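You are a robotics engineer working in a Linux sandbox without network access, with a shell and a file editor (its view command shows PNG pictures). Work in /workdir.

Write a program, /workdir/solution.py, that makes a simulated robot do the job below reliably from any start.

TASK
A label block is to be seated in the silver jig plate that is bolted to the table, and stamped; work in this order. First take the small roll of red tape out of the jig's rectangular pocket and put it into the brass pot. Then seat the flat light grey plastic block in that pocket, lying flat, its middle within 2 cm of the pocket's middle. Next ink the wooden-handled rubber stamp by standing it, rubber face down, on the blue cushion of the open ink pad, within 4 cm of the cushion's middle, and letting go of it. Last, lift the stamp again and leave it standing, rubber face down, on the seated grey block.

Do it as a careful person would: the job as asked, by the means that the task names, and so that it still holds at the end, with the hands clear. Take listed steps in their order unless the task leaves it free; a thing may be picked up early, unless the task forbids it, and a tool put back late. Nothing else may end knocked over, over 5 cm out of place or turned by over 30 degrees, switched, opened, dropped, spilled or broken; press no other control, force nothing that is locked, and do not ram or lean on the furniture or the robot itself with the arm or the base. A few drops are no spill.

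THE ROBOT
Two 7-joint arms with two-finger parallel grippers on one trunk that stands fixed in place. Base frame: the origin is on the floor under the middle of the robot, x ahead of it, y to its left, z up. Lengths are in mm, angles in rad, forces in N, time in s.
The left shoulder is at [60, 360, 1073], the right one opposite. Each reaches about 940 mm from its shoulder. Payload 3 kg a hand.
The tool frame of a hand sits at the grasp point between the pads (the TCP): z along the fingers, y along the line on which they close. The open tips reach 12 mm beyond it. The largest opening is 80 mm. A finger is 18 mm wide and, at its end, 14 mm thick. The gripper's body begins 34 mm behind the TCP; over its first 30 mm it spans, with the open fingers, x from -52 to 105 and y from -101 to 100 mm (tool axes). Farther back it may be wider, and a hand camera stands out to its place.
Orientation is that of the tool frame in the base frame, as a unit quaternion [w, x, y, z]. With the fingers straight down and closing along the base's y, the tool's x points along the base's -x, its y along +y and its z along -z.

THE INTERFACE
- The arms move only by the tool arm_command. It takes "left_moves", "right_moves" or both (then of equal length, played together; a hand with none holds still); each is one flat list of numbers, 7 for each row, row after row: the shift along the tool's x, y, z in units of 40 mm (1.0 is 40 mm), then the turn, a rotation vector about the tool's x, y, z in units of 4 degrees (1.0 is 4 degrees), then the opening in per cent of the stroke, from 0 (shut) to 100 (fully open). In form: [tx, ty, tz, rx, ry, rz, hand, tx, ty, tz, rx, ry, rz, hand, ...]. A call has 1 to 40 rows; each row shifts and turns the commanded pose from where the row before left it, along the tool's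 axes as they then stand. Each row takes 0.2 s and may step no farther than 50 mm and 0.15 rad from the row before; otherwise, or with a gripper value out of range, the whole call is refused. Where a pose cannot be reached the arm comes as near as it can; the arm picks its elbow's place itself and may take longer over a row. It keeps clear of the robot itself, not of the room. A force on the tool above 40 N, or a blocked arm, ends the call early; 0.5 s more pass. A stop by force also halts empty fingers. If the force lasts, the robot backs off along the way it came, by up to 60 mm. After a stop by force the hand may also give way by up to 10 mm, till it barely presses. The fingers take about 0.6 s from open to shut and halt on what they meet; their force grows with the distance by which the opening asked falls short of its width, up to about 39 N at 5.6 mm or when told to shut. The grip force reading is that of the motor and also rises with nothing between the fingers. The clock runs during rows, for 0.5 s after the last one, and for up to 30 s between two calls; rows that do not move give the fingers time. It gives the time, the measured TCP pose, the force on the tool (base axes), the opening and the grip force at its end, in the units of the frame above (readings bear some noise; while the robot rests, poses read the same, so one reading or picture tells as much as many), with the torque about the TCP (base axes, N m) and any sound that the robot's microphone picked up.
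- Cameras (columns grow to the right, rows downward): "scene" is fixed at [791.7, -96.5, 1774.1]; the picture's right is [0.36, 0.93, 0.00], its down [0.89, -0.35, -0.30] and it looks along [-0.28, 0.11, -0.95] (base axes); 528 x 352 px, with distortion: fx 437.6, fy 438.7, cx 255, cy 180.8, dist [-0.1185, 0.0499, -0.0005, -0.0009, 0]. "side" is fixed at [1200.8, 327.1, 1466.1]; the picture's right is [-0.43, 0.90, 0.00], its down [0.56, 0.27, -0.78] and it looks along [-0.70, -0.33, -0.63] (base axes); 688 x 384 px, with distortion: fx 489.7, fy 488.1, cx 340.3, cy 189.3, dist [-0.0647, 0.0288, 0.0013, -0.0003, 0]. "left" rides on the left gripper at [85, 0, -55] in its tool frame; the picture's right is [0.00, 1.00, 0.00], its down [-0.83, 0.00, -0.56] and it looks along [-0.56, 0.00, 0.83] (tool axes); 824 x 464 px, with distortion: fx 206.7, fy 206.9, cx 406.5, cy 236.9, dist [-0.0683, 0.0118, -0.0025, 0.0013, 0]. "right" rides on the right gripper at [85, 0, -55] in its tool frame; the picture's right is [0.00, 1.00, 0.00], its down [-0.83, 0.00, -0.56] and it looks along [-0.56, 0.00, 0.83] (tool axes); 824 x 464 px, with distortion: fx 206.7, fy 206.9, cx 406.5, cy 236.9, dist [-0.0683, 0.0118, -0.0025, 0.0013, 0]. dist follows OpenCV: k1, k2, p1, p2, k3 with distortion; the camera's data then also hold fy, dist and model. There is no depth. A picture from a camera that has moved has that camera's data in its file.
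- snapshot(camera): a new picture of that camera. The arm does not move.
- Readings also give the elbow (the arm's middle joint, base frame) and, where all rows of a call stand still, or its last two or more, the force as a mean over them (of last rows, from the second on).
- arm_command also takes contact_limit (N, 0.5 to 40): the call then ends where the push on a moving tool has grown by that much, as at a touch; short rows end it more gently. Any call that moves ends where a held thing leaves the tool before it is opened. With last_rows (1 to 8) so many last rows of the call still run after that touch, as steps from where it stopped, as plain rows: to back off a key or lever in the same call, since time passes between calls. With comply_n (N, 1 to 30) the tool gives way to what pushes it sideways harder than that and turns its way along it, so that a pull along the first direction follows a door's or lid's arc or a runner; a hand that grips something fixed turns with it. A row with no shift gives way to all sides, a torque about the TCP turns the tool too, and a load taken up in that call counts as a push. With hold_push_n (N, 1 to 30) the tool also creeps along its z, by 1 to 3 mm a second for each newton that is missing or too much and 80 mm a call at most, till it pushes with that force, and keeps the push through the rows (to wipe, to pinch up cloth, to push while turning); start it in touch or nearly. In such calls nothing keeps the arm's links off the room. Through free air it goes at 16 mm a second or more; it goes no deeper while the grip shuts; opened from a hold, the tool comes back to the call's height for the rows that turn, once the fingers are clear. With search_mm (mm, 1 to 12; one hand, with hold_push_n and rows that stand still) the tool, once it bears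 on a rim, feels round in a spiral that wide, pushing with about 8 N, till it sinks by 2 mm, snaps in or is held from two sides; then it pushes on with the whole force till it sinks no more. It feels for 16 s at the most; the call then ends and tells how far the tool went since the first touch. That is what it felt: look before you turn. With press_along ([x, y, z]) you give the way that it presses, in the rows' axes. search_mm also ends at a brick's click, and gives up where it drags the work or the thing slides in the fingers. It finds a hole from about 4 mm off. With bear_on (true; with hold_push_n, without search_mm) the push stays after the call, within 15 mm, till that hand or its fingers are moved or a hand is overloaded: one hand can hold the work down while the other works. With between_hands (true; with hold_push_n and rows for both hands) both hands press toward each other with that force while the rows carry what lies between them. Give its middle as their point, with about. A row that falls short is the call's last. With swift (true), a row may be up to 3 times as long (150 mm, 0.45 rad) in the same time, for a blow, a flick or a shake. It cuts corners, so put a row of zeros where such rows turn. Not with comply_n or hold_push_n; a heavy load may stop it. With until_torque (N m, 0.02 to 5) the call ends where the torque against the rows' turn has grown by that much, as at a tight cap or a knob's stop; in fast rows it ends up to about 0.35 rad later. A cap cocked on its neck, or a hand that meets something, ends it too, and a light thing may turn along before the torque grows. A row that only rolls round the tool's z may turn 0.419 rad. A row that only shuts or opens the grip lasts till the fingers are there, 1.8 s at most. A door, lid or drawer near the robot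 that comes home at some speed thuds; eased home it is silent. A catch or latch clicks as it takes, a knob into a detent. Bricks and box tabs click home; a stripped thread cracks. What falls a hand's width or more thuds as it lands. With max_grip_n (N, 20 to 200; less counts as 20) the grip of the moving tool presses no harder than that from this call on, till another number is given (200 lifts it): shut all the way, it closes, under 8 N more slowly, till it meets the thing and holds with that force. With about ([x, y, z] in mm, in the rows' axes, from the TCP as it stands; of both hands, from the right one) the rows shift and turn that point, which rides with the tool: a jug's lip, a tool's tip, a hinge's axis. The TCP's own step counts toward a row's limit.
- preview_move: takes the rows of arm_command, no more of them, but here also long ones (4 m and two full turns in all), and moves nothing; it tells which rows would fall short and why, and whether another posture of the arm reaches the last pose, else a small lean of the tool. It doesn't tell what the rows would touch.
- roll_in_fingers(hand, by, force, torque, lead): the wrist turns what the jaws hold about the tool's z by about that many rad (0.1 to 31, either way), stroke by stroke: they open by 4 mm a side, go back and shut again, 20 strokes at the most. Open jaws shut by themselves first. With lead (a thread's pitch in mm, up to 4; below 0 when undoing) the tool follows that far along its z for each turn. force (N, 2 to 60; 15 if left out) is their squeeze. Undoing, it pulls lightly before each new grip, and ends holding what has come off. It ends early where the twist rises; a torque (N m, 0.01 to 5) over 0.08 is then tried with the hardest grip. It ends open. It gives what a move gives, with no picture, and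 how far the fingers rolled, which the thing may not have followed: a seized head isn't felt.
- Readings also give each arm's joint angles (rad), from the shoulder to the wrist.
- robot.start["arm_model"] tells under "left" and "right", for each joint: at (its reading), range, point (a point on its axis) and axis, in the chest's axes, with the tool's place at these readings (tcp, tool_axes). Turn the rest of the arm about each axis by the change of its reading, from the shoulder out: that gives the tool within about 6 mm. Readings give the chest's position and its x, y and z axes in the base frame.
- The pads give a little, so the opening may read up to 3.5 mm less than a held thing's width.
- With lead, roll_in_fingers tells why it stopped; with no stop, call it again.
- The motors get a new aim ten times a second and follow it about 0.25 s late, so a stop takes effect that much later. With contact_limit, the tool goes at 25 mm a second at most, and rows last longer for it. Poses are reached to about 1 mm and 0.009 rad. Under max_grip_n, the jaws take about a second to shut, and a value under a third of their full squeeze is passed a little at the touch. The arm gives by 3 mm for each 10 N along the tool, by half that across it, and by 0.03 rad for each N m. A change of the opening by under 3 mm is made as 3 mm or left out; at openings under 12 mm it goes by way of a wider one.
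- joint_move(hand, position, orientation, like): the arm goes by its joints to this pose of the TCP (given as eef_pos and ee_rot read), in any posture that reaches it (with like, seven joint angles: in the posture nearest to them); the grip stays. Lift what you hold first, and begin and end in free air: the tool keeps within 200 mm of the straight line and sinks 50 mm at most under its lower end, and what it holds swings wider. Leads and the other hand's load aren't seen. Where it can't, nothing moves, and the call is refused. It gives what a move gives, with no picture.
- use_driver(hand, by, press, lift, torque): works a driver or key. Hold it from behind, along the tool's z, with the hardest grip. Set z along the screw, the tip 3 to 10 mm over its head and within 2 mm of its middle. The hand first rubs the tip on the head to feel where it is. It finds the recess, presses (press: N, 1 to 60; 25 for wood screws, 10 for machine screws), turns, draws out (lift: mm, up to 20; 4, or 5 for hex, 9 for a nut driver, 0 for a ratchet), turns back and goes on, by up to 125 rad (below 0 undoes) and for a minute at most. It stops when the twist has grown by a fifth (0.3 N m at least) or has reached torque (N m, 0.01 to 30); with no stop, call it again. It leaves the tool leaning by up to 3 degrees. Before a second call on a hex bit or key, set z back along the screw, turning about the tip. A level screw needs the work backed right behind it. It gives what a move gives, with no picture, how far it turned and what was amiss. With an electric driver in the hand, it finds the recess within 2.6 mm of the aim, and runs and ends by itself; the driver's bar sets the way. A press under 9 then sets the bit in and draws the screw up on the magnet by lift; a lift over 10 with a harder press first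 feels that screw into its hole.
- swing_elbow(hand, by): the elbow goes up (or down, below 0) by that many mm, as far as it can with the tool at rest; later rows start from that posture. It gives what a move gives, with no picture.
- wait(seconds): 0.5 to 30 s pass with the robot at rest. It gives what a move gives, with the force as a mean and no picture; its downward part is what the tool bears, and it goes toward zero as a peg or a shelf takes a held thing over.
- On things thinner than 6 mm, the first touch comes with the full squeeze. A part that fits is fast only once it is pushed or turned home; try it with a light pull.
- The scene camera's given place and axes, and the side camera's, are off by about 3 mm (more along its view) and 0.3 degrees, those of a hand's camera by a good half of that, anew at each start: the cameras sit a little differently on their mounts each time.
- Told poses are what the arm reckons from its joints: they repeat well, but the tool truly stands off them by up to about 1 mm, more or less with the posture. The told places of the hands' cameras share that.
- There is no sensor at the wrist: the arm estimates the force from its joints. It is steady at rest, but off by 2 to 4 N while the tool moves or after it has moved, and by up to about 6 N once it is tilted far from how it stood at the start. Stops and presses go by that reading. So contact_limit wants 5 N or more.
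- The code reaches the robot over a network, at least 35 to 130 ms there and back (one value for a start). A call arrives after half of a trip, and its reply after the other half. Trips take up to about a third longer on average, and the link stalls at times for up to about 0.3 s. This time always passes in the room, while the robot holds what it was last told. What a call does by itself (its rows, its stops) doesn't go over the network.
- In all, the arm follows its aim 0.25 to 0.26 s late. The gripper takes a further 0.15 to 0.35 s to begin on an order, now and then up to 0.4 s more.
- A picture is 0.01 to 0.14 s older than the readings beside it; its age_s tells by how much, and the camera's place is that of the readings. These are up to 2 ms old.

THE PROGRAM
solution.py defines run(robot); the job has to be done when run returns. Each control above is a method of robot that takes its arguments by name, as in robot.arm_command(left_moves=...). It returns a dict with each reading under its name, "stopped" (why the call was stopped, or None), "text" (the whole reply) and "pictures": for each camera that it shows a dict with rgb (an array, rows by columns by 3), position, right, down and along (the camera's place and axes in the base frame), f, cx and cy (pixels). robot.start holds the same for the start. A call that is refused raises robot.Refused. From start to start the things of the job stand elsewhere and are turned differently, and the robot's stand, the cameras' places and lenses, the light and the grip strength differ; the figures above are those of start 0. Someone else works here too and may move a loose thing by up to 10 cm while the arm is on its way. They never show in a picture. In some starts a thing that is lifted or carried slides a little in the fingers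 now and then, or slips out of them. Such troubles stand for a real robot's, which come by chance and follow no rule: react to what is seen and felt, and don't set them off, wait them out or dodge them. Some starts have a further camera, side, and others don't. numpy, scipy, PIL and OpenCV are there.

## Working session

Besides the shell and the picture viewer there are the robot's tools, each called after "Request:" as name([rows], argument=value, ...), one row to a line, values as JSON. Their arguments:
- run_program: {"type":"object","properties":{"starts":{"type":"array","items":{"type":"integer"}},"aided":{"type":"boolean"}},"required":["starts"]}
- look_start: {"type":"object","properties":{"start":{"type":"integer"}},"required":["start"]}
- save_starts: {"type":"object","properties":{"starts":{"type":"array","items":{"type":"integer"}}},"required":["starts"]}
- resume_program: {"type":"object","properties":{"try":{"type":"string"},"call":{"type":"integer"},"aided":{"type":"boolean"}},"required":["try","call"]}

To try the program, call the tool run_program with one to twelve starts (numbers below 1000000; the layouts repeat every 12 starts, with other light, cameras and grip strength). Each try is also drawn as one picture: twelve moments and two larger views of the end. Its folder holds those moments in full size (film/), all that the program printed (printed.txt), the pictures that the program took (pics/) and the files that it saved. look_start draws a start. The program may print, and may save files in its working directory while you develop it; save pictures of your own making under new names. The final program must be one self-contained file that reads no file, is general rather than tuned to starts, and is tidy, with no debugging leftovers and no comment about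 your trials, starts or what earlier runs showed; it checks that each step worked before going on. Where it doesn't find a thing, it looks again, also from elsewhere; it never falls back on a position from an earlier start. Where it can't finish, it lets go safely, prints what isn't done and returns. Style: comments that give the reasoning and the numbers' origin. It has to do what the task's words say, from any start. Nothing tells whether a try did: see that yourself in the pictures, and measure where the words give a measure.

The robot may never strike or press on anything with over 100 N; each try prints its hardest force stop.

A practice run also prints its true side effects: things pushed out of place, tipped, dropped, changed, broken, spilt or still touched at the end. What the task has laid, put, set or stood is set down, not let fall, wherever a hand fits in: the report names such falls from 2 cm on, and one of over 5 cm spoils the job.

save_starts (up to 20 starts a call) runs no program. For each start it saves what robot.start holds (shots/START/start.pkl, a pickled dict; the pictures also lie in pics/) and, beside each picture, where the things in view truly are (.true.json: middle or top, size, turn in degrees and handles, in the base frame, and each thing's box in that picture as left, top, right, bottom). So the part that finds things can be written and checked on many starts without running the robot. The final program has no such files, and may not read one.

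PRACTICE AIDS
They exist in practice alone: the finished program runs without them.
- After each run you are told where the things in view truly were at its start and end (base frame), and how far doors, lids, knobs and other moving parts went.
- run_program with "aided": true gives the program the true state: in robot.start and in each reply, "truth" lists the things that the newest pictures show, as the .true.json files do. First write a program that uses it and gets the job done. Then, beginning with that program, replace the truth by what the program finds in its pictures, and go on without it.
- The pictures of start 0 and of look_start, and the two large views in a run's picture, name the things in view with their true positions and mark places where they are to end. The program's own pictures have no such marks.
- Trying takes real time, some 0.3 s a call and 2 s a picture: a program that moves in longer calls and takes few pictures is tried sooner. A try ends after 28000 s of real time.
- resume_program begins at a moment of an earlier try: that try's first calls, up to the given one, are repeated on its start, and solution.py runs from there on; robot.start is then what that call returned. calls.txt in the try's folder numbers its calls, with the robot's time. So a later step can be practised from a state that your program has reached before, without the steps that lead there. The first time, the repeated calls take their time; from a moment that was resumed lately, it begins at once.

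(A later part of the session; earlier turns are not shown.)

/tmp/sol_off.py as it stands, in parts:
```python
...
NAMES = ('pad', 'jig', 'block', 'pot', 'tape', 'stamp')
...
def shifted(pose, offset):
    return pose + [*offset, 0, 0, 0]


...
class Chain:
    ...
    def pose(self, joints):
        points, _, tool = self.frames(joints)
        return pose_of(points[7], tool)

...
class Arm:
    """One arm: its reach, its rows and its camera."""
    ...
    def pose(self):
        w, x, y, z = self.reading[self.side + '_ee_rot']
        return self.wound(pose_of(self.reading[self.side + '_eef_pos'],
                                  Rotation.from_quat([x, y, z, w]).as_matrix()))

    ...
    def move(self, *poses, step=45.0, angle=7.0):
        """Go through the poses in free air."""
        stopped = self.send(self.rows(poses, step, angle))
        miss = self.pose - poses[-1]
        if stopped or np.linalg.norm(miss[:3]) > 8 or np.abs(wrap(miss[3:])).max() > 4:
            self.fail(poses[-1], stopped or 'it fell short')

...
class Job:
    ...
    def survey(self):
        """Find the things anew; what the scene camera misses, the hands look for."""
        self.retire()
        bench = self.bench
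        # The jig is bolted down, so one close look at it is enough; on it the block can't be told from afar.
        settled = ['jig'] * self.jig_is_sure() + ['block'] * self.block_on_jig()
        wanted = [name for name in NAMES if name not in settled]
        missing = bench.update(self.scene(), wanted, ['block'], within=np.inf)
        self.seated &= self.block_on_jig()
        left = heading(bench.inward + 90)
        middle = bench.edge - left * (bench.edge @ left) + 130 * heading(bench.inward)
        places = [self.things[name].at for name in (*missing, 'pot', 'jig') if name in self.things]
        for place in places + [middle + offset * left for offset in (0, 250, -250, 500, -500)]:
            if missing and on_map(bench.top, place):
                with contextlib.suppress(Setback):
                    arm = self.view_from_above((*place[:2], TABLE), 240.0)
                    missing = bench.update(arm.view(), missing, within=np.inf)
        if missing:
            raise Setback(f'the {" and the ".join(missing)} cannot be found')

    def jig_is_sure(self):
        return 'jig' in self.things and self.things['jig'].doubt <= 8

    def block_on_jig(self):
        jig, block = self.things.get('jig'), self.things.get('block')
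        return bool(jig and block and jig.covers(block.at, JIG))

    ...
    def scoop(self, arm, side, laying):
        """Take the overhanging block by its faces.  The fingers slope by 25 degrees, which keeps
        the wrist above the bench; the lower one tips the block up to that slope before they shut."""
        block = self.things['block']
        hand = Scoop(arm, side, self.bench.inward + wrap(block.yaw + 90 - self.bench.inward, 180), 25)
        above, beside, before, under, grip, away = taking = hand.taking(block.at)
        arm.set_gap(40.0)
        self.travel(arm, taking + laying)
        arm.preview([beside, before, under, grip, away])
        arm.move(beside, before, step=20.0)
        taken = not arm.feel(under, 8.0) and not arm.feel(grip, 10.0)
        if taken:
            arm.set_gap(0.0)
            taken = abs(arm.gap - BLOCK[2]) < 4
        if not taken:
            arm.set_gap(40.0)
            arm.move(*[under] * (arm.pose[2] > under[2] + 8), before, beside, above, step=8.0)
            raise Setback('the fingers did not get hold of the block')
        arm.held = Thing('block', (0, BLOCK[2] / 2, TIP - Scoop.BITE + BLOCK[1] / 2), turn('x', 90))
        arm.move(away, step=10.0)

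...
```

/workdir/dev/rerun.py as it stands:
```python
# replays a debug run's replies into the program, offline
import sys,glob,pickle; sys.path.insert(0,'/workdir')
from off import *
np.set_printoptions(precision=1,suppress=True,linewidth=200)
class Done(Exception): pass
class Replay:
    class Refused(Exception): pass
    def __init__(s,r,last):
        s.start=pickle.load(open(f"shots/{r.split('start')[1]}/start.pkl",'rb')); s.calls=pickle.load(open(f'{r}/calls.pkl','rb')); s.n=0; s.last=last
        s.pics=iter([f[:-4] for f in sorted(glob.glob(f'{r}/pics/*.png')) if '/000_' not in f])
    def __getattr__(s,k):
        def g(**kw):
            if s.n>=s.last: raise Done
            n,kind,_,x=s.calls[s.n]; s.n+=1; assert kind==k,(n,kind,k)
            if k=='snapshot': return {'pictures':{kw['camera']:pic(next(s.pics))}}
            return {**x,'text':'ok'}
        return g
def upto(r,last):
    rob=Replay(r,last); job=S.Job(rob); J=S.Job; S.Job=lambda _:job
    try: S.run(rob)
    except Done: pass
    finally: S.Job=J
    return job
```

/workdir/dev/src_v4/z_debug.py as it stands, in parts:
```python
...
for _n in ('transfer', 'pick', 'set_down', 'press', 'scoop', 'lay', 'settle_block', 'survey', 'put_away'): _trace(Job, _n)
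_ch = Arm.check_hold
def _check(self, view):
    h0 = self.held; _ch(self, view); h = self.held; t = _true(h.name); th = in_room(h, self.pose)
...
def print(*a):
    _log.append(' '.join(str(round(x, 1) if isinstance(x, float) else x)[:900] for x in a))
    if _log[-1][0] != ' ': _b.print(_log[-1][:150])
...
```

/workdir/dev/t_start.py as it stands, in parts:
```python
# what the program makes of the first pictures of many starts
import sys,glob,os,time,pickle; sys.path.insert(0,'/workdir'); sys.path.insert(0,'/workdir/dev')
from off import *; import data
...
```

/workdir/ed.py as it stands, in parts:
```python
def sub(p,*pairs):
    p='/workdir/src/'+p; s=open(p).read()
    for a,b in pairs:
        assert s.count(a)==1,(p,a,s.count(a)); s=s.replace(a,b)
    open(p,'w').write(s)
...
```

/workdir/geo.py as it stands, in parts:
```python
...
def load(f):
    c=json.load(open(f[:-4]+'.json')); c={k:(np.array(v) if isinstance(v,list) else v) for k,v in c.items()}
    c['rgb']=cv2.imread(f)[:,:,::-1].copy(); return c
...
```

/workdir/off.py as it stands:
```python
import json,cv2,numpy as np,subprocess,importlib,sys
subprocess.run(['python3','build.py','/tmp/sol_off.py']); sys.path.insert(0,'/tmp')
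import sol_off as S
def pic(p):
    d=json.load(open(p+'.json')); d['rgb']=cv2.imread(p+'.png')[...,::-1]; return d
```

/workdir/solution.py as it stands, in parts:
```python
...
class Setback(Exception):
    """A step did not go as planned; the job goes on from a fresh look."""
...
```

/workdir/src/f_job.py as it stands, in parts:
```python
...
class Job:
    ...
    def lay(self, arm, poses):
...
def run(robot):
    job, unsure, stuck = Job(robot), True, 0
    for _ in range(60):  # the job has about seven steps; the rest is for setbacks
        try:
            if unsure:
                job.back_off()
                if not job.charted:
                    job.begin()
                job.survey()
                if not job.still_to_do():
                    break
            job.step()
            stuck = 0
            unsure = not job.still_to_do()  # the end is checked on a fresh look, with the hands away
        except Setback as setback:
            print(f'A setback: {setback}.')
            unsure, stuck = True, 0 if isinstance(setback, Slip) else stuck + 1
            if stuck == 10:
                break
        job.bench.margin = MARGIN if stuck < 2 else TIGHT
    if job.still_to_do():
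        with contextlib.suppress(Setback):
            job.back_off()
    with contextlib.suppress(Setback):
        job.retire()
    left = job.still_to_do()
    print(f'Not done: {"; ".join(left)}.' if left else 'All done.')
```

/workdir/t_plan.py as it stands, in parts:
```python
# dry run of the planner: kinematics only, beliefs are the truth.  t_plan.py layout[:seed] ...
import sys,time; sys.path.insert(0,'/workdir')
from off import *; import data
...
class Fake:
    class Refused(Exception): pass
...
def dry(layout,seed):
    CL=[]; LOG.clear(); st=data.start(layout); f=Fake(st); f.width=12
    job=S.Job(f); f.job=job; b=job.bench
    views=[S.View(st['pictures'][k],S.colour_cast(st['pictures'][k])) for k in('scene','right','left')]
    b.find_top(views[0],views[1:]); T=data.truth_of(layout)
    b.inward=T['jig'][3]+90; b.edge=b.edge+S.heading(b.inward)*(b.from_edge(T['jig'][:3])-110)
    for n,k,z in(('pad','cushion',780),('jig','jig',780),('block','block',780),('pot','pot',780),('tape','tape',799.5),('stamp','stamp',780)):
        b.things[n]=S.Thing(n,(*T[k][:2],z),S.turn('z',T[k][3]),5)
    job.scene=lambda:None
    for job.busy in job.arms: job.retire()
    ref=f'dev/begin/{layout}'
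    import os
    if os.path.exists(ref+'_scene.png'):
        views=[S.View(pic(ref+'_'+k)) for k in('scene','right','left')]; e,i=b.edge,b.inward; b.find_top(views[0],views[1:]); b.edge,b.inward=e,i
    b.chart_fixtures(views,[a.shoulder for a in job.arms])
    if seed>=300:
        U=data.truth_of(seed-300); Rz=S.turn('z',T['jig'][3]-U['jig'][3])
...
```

```bash
cd /workdir; cat > /tmp/e.py <<'E'
import sys; sys.path.insert(0,'/workdir')
from ed import sub, cut
sub('f_job.py',
("""        settled = ['jig'] * self.jig_is_sure() + ['block'] * self.block_on_jig()
        wanted = [name for name in NAMES if name not in settled]
""","""        settled = {'jig': self.jig_is_sure(), 'block': self.block_on_jig()}
        wanted = [name for name in NAMES if not settled.get(name)]
"""),
("""            arm.move(*[under] * (arm.pose[2] > under[2] + 8), before, beside, above, step=8.0)
""","""            if arm.pose[2] > under[2] + 8:  # let the block down first
                arm.move(under, step=8.0)
            arm.move(before, beside, above, step=8.0)
"""))
E
python3 /tmp/e.py
sed -i "s/    job.scene=lambda:None/    job.scene=lambda:None; job.charted=True/" t_plan.py
cat > dev/t_fault.py <<'E'
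# dry runs with faults thrown in; reports crashes and records which lines ran
import sys,traceback,pickle,os; sys.path.insert(0,'/workdir')
import t_plan; from t_plan import *
hit=set(); mon=sys.monitoring; mon.use_tool_id(1,'c')
def line(code,n):
    if code.co_filename.endswith('sol_off.py'): hit.add(n)
    return mon.DISABLE
mon.register_callback(1,mon.events.LINE,line); mon.set_events(1,mon.events.LINE)
real_feel=S.Arm.feel
def hook(job,f):
    b=job.bench; keep=dict(b.things); p=P
    def update(view,wanted,others=(),within=0):
        for n in wanted:
            if n not in b.things: b.things[n]=keep[n]
        keep.update(b.things)
        if 'jig' in wanted: b.things['jig'].doubt=np.float64(rng.choice([6,12]))
        burst[0]=3 if rng.random()<p else burst[0]-1
        return list(wanted)[:1] if burst[0]>0 else []
    burst=[0]; b.update=update
    b.fit_edge=lambda *a:rng.random()>p; b.block_in_place=lambda v:np.bool_(rng.random()>3*p)
    cmd=f.arm_command
    def arm_command(**k):
        if rng.random()<p/10: raise f.Refused('no')
        side='left' if 'left_moves' in k else 'right'
        if rng.random()<p/5:
            rows=np.reshape(k[side+'_moves'],(-1,7)); k[side+'_moves']=rows[:max(len(rows)//2,1)].ravel().tolist()
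            r=cmd(**k); f.r={**r,'stopped':str(rng.choice(['force','blocked','it left the tool']))}; return f.r
        r=cmd(**k)
        if k[side+'_moves'][-1]==0 and len(k[side+'_moves'])==7 and rng.random()<2*p: f.r={**r,side+'_finger_gap':0.}
        return f.r
    f.arm_command=arm_command
    f.preview_move=lambda **k:{'text':'fall short' if rng.random()<p/3 else 'ok'}
    def feel(arm,pose,force=6.):
        who=sys._getframe(1).f_code.co_name; touch=who in('set_down','press') or (who=='lay' and arm.held)
        if rng.random()<2*p:
            if who=='press': arm.move(pose); return False
            arm.move(S.shifted(pose,30*S.UP),step=20.); return True
        arm.move(S.shifted(pose,(11.5 if who=='set_down' else rng.choice([5.5,9]))*S.UP*bool(touch)),step=20.); return bool(touch)
    S.Arm.feel=feel
t_plan.HOOK=hook
for a in sys.argv[1:]:
    l,s,k=map(int,a.split(':')); rng=np.random.default_rng(k); P=(0.04,0.1,0.25)[k%3]
    try: dry(l,s)
    except Exception: print(a,'CRASH',traceback.format_exc()[-700:],flush=True)
    pickle.dump(hit,open(f'/tmp/cov/{os.getpid()}.pkl','wb'))
E
rm -rf /tmp/cov; mkdir /tmp/cov; export OMP_NUM_THREADS=1 OPENBLAS_NUM_THREADS=1; python3 t_plan.py 0 | cut -c1-150
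(timeout 520 python3 dev/t_fault.py 0:0:0 1:0:1 2:0:2 3:0:3 4:0:4 5:0:5 6:201:6 7:100:7 8:1:8 9:2:9 10:0:10 11:0:11 > /tmp/fa.txt 2>&1 & sleep 3; timeout 520 python3 dev/t_fault.py 0:101:20 1:202:21 2:6:22 3:203:23 4:3:24 5:4:25 6:0:26 7:0:27 8:0:28 9:0:29 10:0:30 11:0:31 > /tmp/fb.txt 2>&1; wait); cat /tmp/fa.txt /tmp/fb.txt | cut -c1-130
```

```text
0:0 All done. tL tL sL sL  press 2 hops 3 rows 540 link 36 fix 38 cpu 13 trouble 0 
0:0 All done. tL tL tL sL sL sL sL sL  press 2 hops 6 rows 1013 link 36 fix 999 cpu 28 trouble 6  A setback: the left arm refused:
1:0 All done. tR tR tR tL sL sL sL sL  press 4 hops 6 rows 1555 link 16 fix 999 cpu 39 trouble 11  A setback: the right arm does n
2:0 Not done: putting the tape into the pot; tR tR tR tR  press 0 hops 2 rows 682 link 66 fix 999 cpu 12 trouble 11  A setback: th
3:0 All done. tL tL sR sR  press 2 hops 2 rows 663 link 69 fix 999 cpu 16 trouble 2  A setback: the left arm does not get through:
4:0 All done. tR tL sL sL sL sL sR  press 2 hops 3 rows 1377 link 19 fix 999 cpu 24 trouble 7  A setback: the right arm refused: n
5:0 Not done: putting the tape into the pot; tR tR tR  press 0 hops 4 rows 514 link 43 fix 999 cpu 13 trouble 10  A setback: the t
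6:201 All done. sR sL sL sL  press 0 hops 1 rows 368 link 17 fix 999 cpu 5 trouble 1 put stamp [840. 131. 797.] lying 25.0 A setba
7:100 All done. tR tR tL  press 0 hops 0 rows 434 link 74 fix 999 cpu 8 trouble 4 put tape [ 802. -157.  790.] upright 32.95349884
8:1 Not done: putting the tape into the pot; tR tR tR  press 0 hops 9 rows 685 link 26 fix 999 cpu 32 trouble 10 moved block [597.
9:2 All done. tR tR tR sL sL  press 5 hops 4 rows 786 link 31 fix 999 cpu 17 trouble 3 moved stamp [742. -82. 780.] [ 676. -112.  
10:0 All done. tR tR tR tL sL sL sL sL sL sL sL sL  press 3 hops 15 rows 1495 link 19 fix 999 cpu 44 trouble 15  A setback: the ta
11:0 Not done: putting the tape into the pot; tR tR tR tR  press 0 hops 1 rows 959 link 37 fix 999 cpu 20 trouble 11  A setback: t
0:101 Not done: tape.  press 0 hops 0 rows 386 link 41 fix 999 cpu 16 trouble 10 put tape [664.  73. 811.] lying 5.0 A setback: no
1:202 All done. sL sR  press 0 hops 1 rows 224 link 57 fix 999 cpu 3 trouble 2 put stamp [610.  62. 797.] lying 72.95349884033203 
2:6 Not done: inking the stamp; standing the tR tR sL sL sL sL sL sL sL sL sL sR sL sL sL sL  press 3 hops 3 rows 2217 link 66 fix
3:203 Not done: standing the stamp on the bloc sL sL sL sR sR  press 0 hops 7 rows 917 link 54 fix 999 cpu 13 trouble 10 put stamp
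4:3 All done. tR tR tL sR sL sL  press 2 hops 1 rows 818 link 19 fix 999 cpu 19 trouble 2 moved pot [745. 197. 780.] [726. 148. 78
5:4 All done. tR tR tR sR sR sR sR sR  press 5 hops 10 rows 1163 link 49 fix 999 cpu 51 trouble 10 moved pad [ 560. -189.  780.] [
6:0 Not done: putting the tape into the pot; tL tL tR tR tR tL tL tL tL tL tL tL tL tL tL tL  press 0 hops 9 rows 2927 link 31 fix
7:0 All done. tR tL sR sR  press 3 hops 4 rows 738 link 17 fix 999 cpu 12 trouble 1  A setback: the fingers did not meet the block
8:0 All done. tR tR tL tL sR sL sL sL sL  press 4 hops 8 rows 1511 link 32 fix 999 cpu 33 trouble 13  A setback: the right arm doe
9:0 Not done: putting the tape into the pot; tR tR tR tR tR tR tR tR tR tR tR tR tR tR tR tR  press 0 hops 17 rows 2507 link 20 fi
10:0 All done. tR tR sL sL sL  press 5 hops 6 rows 920 link 30 fix 999 cpu 19 trouble 4  A setback: the fingers did not get hold o
11:0 All done. tR tR tL tL tL tL tL tL sR sL sL sR sR sR  press 4 hops 10 rows 2270 link 26 fix 999 cpu 43 trouble 18  A setback: 
```

```bash
cd /workdir; cat > dev/t_cov.py <<'E'
import glob,pickle,sys,dis
hit=set()
for f in glob.glob('/tmp/cov/*.pkl'): hit|=pickle.load(open(f,'rb'))
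src=open('/tmp/sol_off.py').read(); L=src.split('\n'); lines=set()
def walk(c,top=True):
    if not top and c.co_flags&2: lines.update(l for _,_,l in c.co_lines() if l and l!=c.co_firstlineno)
    for k in c.co_consts:
        if hasattr(k,'co_lines'): walk(k,False)
walk(compile(src,'x','exec'))
first=next(i for i,l in enumerate(L) if 'the arms' in l and l.startswith('# ---'))*(len(sys.argv)<2)
for n in sorted(lines-hit):
    if n>first: print(n,L[n-1].strip()[:90])
E
python3 dev/t_cov.py | awk '{printf "%s | ", $0} END {print ""}' | cut -c1-6000
```

```text
992 way = between(self.pose, pose, 2.0, 1.0) | 993 stopped = self.send(self.rows(way[1:-10:2] + way[-10:], 5.0, 2.5), contact_limit=force) | 994 if stopped and 'blocked' in stopped: | 995 self.fail(pose, stopped) | 996 return bool(stopped) | 1004 self.fail(pose, self.reading['stopped']) | 1014 points, ball = self.chain.frames(self.joints)[0], lathe((55, -55), (80, 0), (55, 55)) | 1015 behind = points[7] - 150 * axes_of(self.pose)[:, 2] | 1016 return ([np.vstack([ball + start, ball + end]) for start, end in | 1017 ((points[0], points[3]), (points[3], points[5]), (points[5], behind))] | 1018 + [placed(hand_points(round(self.gap)), self.pose)]) | 1022 picture = dict(self.robot.snapshot(camera=self.side)['pictures'][self.side]) | 1023 picture['position'] = picture['position'] + axes_of(self.pose) @ self.mount | 1024 own = finger_parts(self.gap) + [lattice((-28, 15), (-101, 101), (-34, -50))] | 1025 return View(picture, self.cast, [placed(part, self.pose) for part in own]) | 1030 corners = np.array([(9, 9.3, TIP), (9, 9.6, -3.7), (-9, 9.8, -3.7)]) + (0, self.gap / 2, 0 | 1031 seam = np.vstack([np.linspace(start, end, 12)[2:-2] for start, end in zip(corners, corners | 1032 pale, black = [np.vstack([seam + (0, more, 0), (seam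 + (0, more, 0)) * (1, -1, 1)]) for mo | 1033 view, best = self.view(), np.zeros(3) | 1034 for steps in (np.arange(-7.0, 7.5), np.arange(-1.0, 1.1, 0.2)): | 1035 shifts = best + lattice(steps, steps, steps) | 1036 outside, inside = [view.sample(view.light, placed(points - shifts[:, None], self.pose)) | 1037 for points in (pale, black)] | 1038 best = shifts[np.argmax((outside - inside).sum(axis=1))] | 1039 self.mount += best | 1044 pose, held = self.pose, self.held | 1045 expected = view.outline(in_room(held, pose).parts()) | 1046 masks = [mask for mask in patches(view, held.name) if (mask & expected).any()] | 1047 if not masks: | 1048 return | 1049 patch = Patch(view, held.name, max(masks, key=lambda mask: (mask & expected).sum())) | 1051 def posed(change): | 1052 out, aside, tilt = np.append(change, (0, 0))[:3] | 1053 tilted = turn('y', tilt) | 1054 return in_room(Thing(held.name, tilted @ held.at + [aside, 0, out], tilted @ held.axes), p | 1057 by_faces = held.name == 'tape' and abs(held.axes[1, 2]) > 0.9 | 1058 thing, _ = fit(view, patch.weight, posed, np.array([3.0] if by_faces else [3.0, 3.0, 8.0]) | 1061 stray = (patch.mask & ~grown(expected, 3)).sum() / patch.mask.sum() | 1062 if stray > 0.005 and patch.overlap(thing) > max(patch.overlap(in_room(held, pose)) + 0.05, | 1063 self.held = in_hand(thing, pose) | 1204 for yaw, pitch, roll in itertools.product(YAWS, (0, 15, -15, 30, -30, 45, -45), (12, -12,  | 1205 pose = pose_at(stamp.at + (KNOB - 2) * UP, yaw, pitch, roll) | 1206 yield 0.3 * abs(pitch) + 0.6 * abs(roll), pose, in_hand(stamp, pose) | 1223 holds = [(0, (0, 0, KNOB), np.add.outer((axis, axis + 180), (0, 20, -20)).ravel())] | 1224 holds += [(10 + 5 * across, (x, 0, 8.5), bearing(thing.axes[:, across]) + np.array([90, -9 | 1225 for x, across in ((0, 0), (22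, 1), (-22, 1), (22, 2), (-22, 2)) | 1226 if abs(thing.axes[2, across]) < 0.1 and x * thing.axes[2, 0] > -5] | 1272 for cost, rest in rests: | 1273 yield cost, hand_for(held, rest.at, rest.axes), None | 1342 return BLOCK[2] | 1378 arm.fail(poses[0], 'no posture leads there') | 1383 arm.fail(poses[0], 'no way leads there') | 1406 picture = self.robot.snapshot(camera='scene')['pictures']['scene'] | 1407 return View(picture, self.cast, [part for arm in self.arms for part in arm.body()]) | 1411 self.bench.find_top(self.scene()) | 1412 for self.busy in self.arms: | 1413 self.busy.set_gap(STROKE) | 1414 self.busy.calibrate() | 1415 self.retire() | 1416 views = [self.scene()] + [arm.view() for arm in self.arms] | 1417 self.bench.find_top(views[0], views[1:]) | 1418 missing, shoulders = self.bench.update(views[0], NAMES), [arm.shoulder for arm in self.arm | 1419 self.bench.chart_fixtures(views, shoulders) | 1420 if missing:  # till it is found, a thing passes for a fixture | 1421 self.survey() | 1422 self.bench.chart_fixtures(views, shoulders) | 1423 self.charted = True | 1481 raise Setback('no pose of a hand is free and in reach') | 1511 raise Setback('things do not stay where they are') | 1634 raise Setback(f'the {name} catches on something on its way down') | 1717 raise Setback('the block has no free way to the edge') | 1749 arm.fail(poses[-1], stopped) | 1759 except Setback:  # no one hand gets all the way, so half of it will do | 1760 goal = Thing('block', (block.at + goal.at) / 2, turn('z', wrap(block.yaw - goal.yaw) / 2)  | 1782 continue | 1790 raise Setback('the block does not follow the fingers') | 1828 self.look(self.view_from_above(self.things['jig'].at), 'jig') | 1890 hand = Scoop(arm, 1 if arm.pose[5] < 0 else -1, self.bench.inward, 45) | 1891 self.lay(arm, hand.laying(self.things['block'].at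 + Scoop.OVERHANG * hand.forward)) | 1909 arm.send(arm.rows([pose_at((*arm.pose[:2], TABLE), *arm.pose[3:])], 4.0, 2.0), contact_lim | 1910 arm.held = None | 1911 arm.set_gap(min(arm.gap + 15, STROKE)) | 1925 job.begin() | 
```

```bash
cd /workdir; cat > /tmp/e.py <<'E'
import sys; sys.path.insert(0,'/workdir')
from ed import sub, cut
sub('f_job.py',
("""        except Setback as setback:
            print(f'A setback""","""        except Exception as setback:  # whatever went wrong, the hand must not be left where it is
            print(f'A setback"""))
sub('z_debug.py',("_ch = Arm.check_hold\n","""def _guard(name):
    f = getattr(Job, name)
    def g(self):
        try: return f(self)
        except Setback: raise
        except Exception:
            import traceback; print('CRASH', traceback.format_exc()[-900:]); raise
    setattr(Job, name, g)
for _n in ('step', 'begin', 'survey', 'back_off'): _guard(_n)
_ch = Arm.check_hold
"""))
E
python3 /tmp/e.py
cat > dev/t_fault2.py <<'E'
import sys,traceback; sys.path.insert(0,'/workdir')
import t_plan; from t_plan import *
def hook(job,f):
    n=[0]; lay=job.lay; sd=job.set_down; pp=job.plan_press
    def l(arm,poses):
        n[0]+=1
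        if n[0]==1: raise S.Setback('injected lay')
        return lay(arm,poses)
    job.lay=l; m=[0]
    def s(*a):
        m[0]+=1
        if m[0] in(1,2,3): raise S.Setback('injected down')
        return sd(*a)
    job.set_down=s; k=[0]
    def p(*a):
        k[0]+=1
        if k[0]==1: raise S.Setback('injected press')
        return pp(*a)
    job.plan_press=p
    job.things['jig'].doubt=12
t_plan.HOOK=hook
for l in (0,5): dry(l,0); print([x[:80] for x in LOG if 'setback' in x])
E
python3 dev/t_fault2.py | cut -c1-400; python3 build.py solution.py src/z_debug.py
python3 - <<'E'
import sys; sys.path.insert(0,'/workdir/dev')
from rerun import *
try: upto('runs/039_start2003',12); print('replay ok')
except BaseException as e: print(repr(e))
E
```

```text
0:0 All done. tL tL tL sL sL  press 3 hops 3 rows 836 link 36 fix 38 cpu 21 trouble 2  A setback: injected down. A setback: injected lay.
['A setback: injected down.', 'A setback: injected lay.']
5:0 All done. tR tR tR sR sR  press 3 hops 2 rows 666 link 11 fix 22 cpu 17 trouble 2  A setback: injected down. A setback: injected lay.
['A setback: injected down.', 'A setback: injected lay.']
A setback: .
A setback: .
A setback: .
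A setback: .
A setback: .
A setback: .
A setback: .
A setback: .
A setback: .
A setback: .
Not done: putting the tape into the pot; seating the block in the jig; inking the stamp; standing the stamp on the block.
replay ok
```

```bash
cd /workdir; sed -i 's/class Done(Exception)/class Done(BaseException)/' dev/rerun.py; python3 - <<'E'
import sys; sys.path.insert(0,'/workdir/dev')
from rerun import *
j=upto('runs/039_start2003',12); print('replay ok',j.charted,list(j.things))
E
```

```text
replay ok True ['pad', 'jig', 'block', 'pot', 'tape', 'stamp']
```

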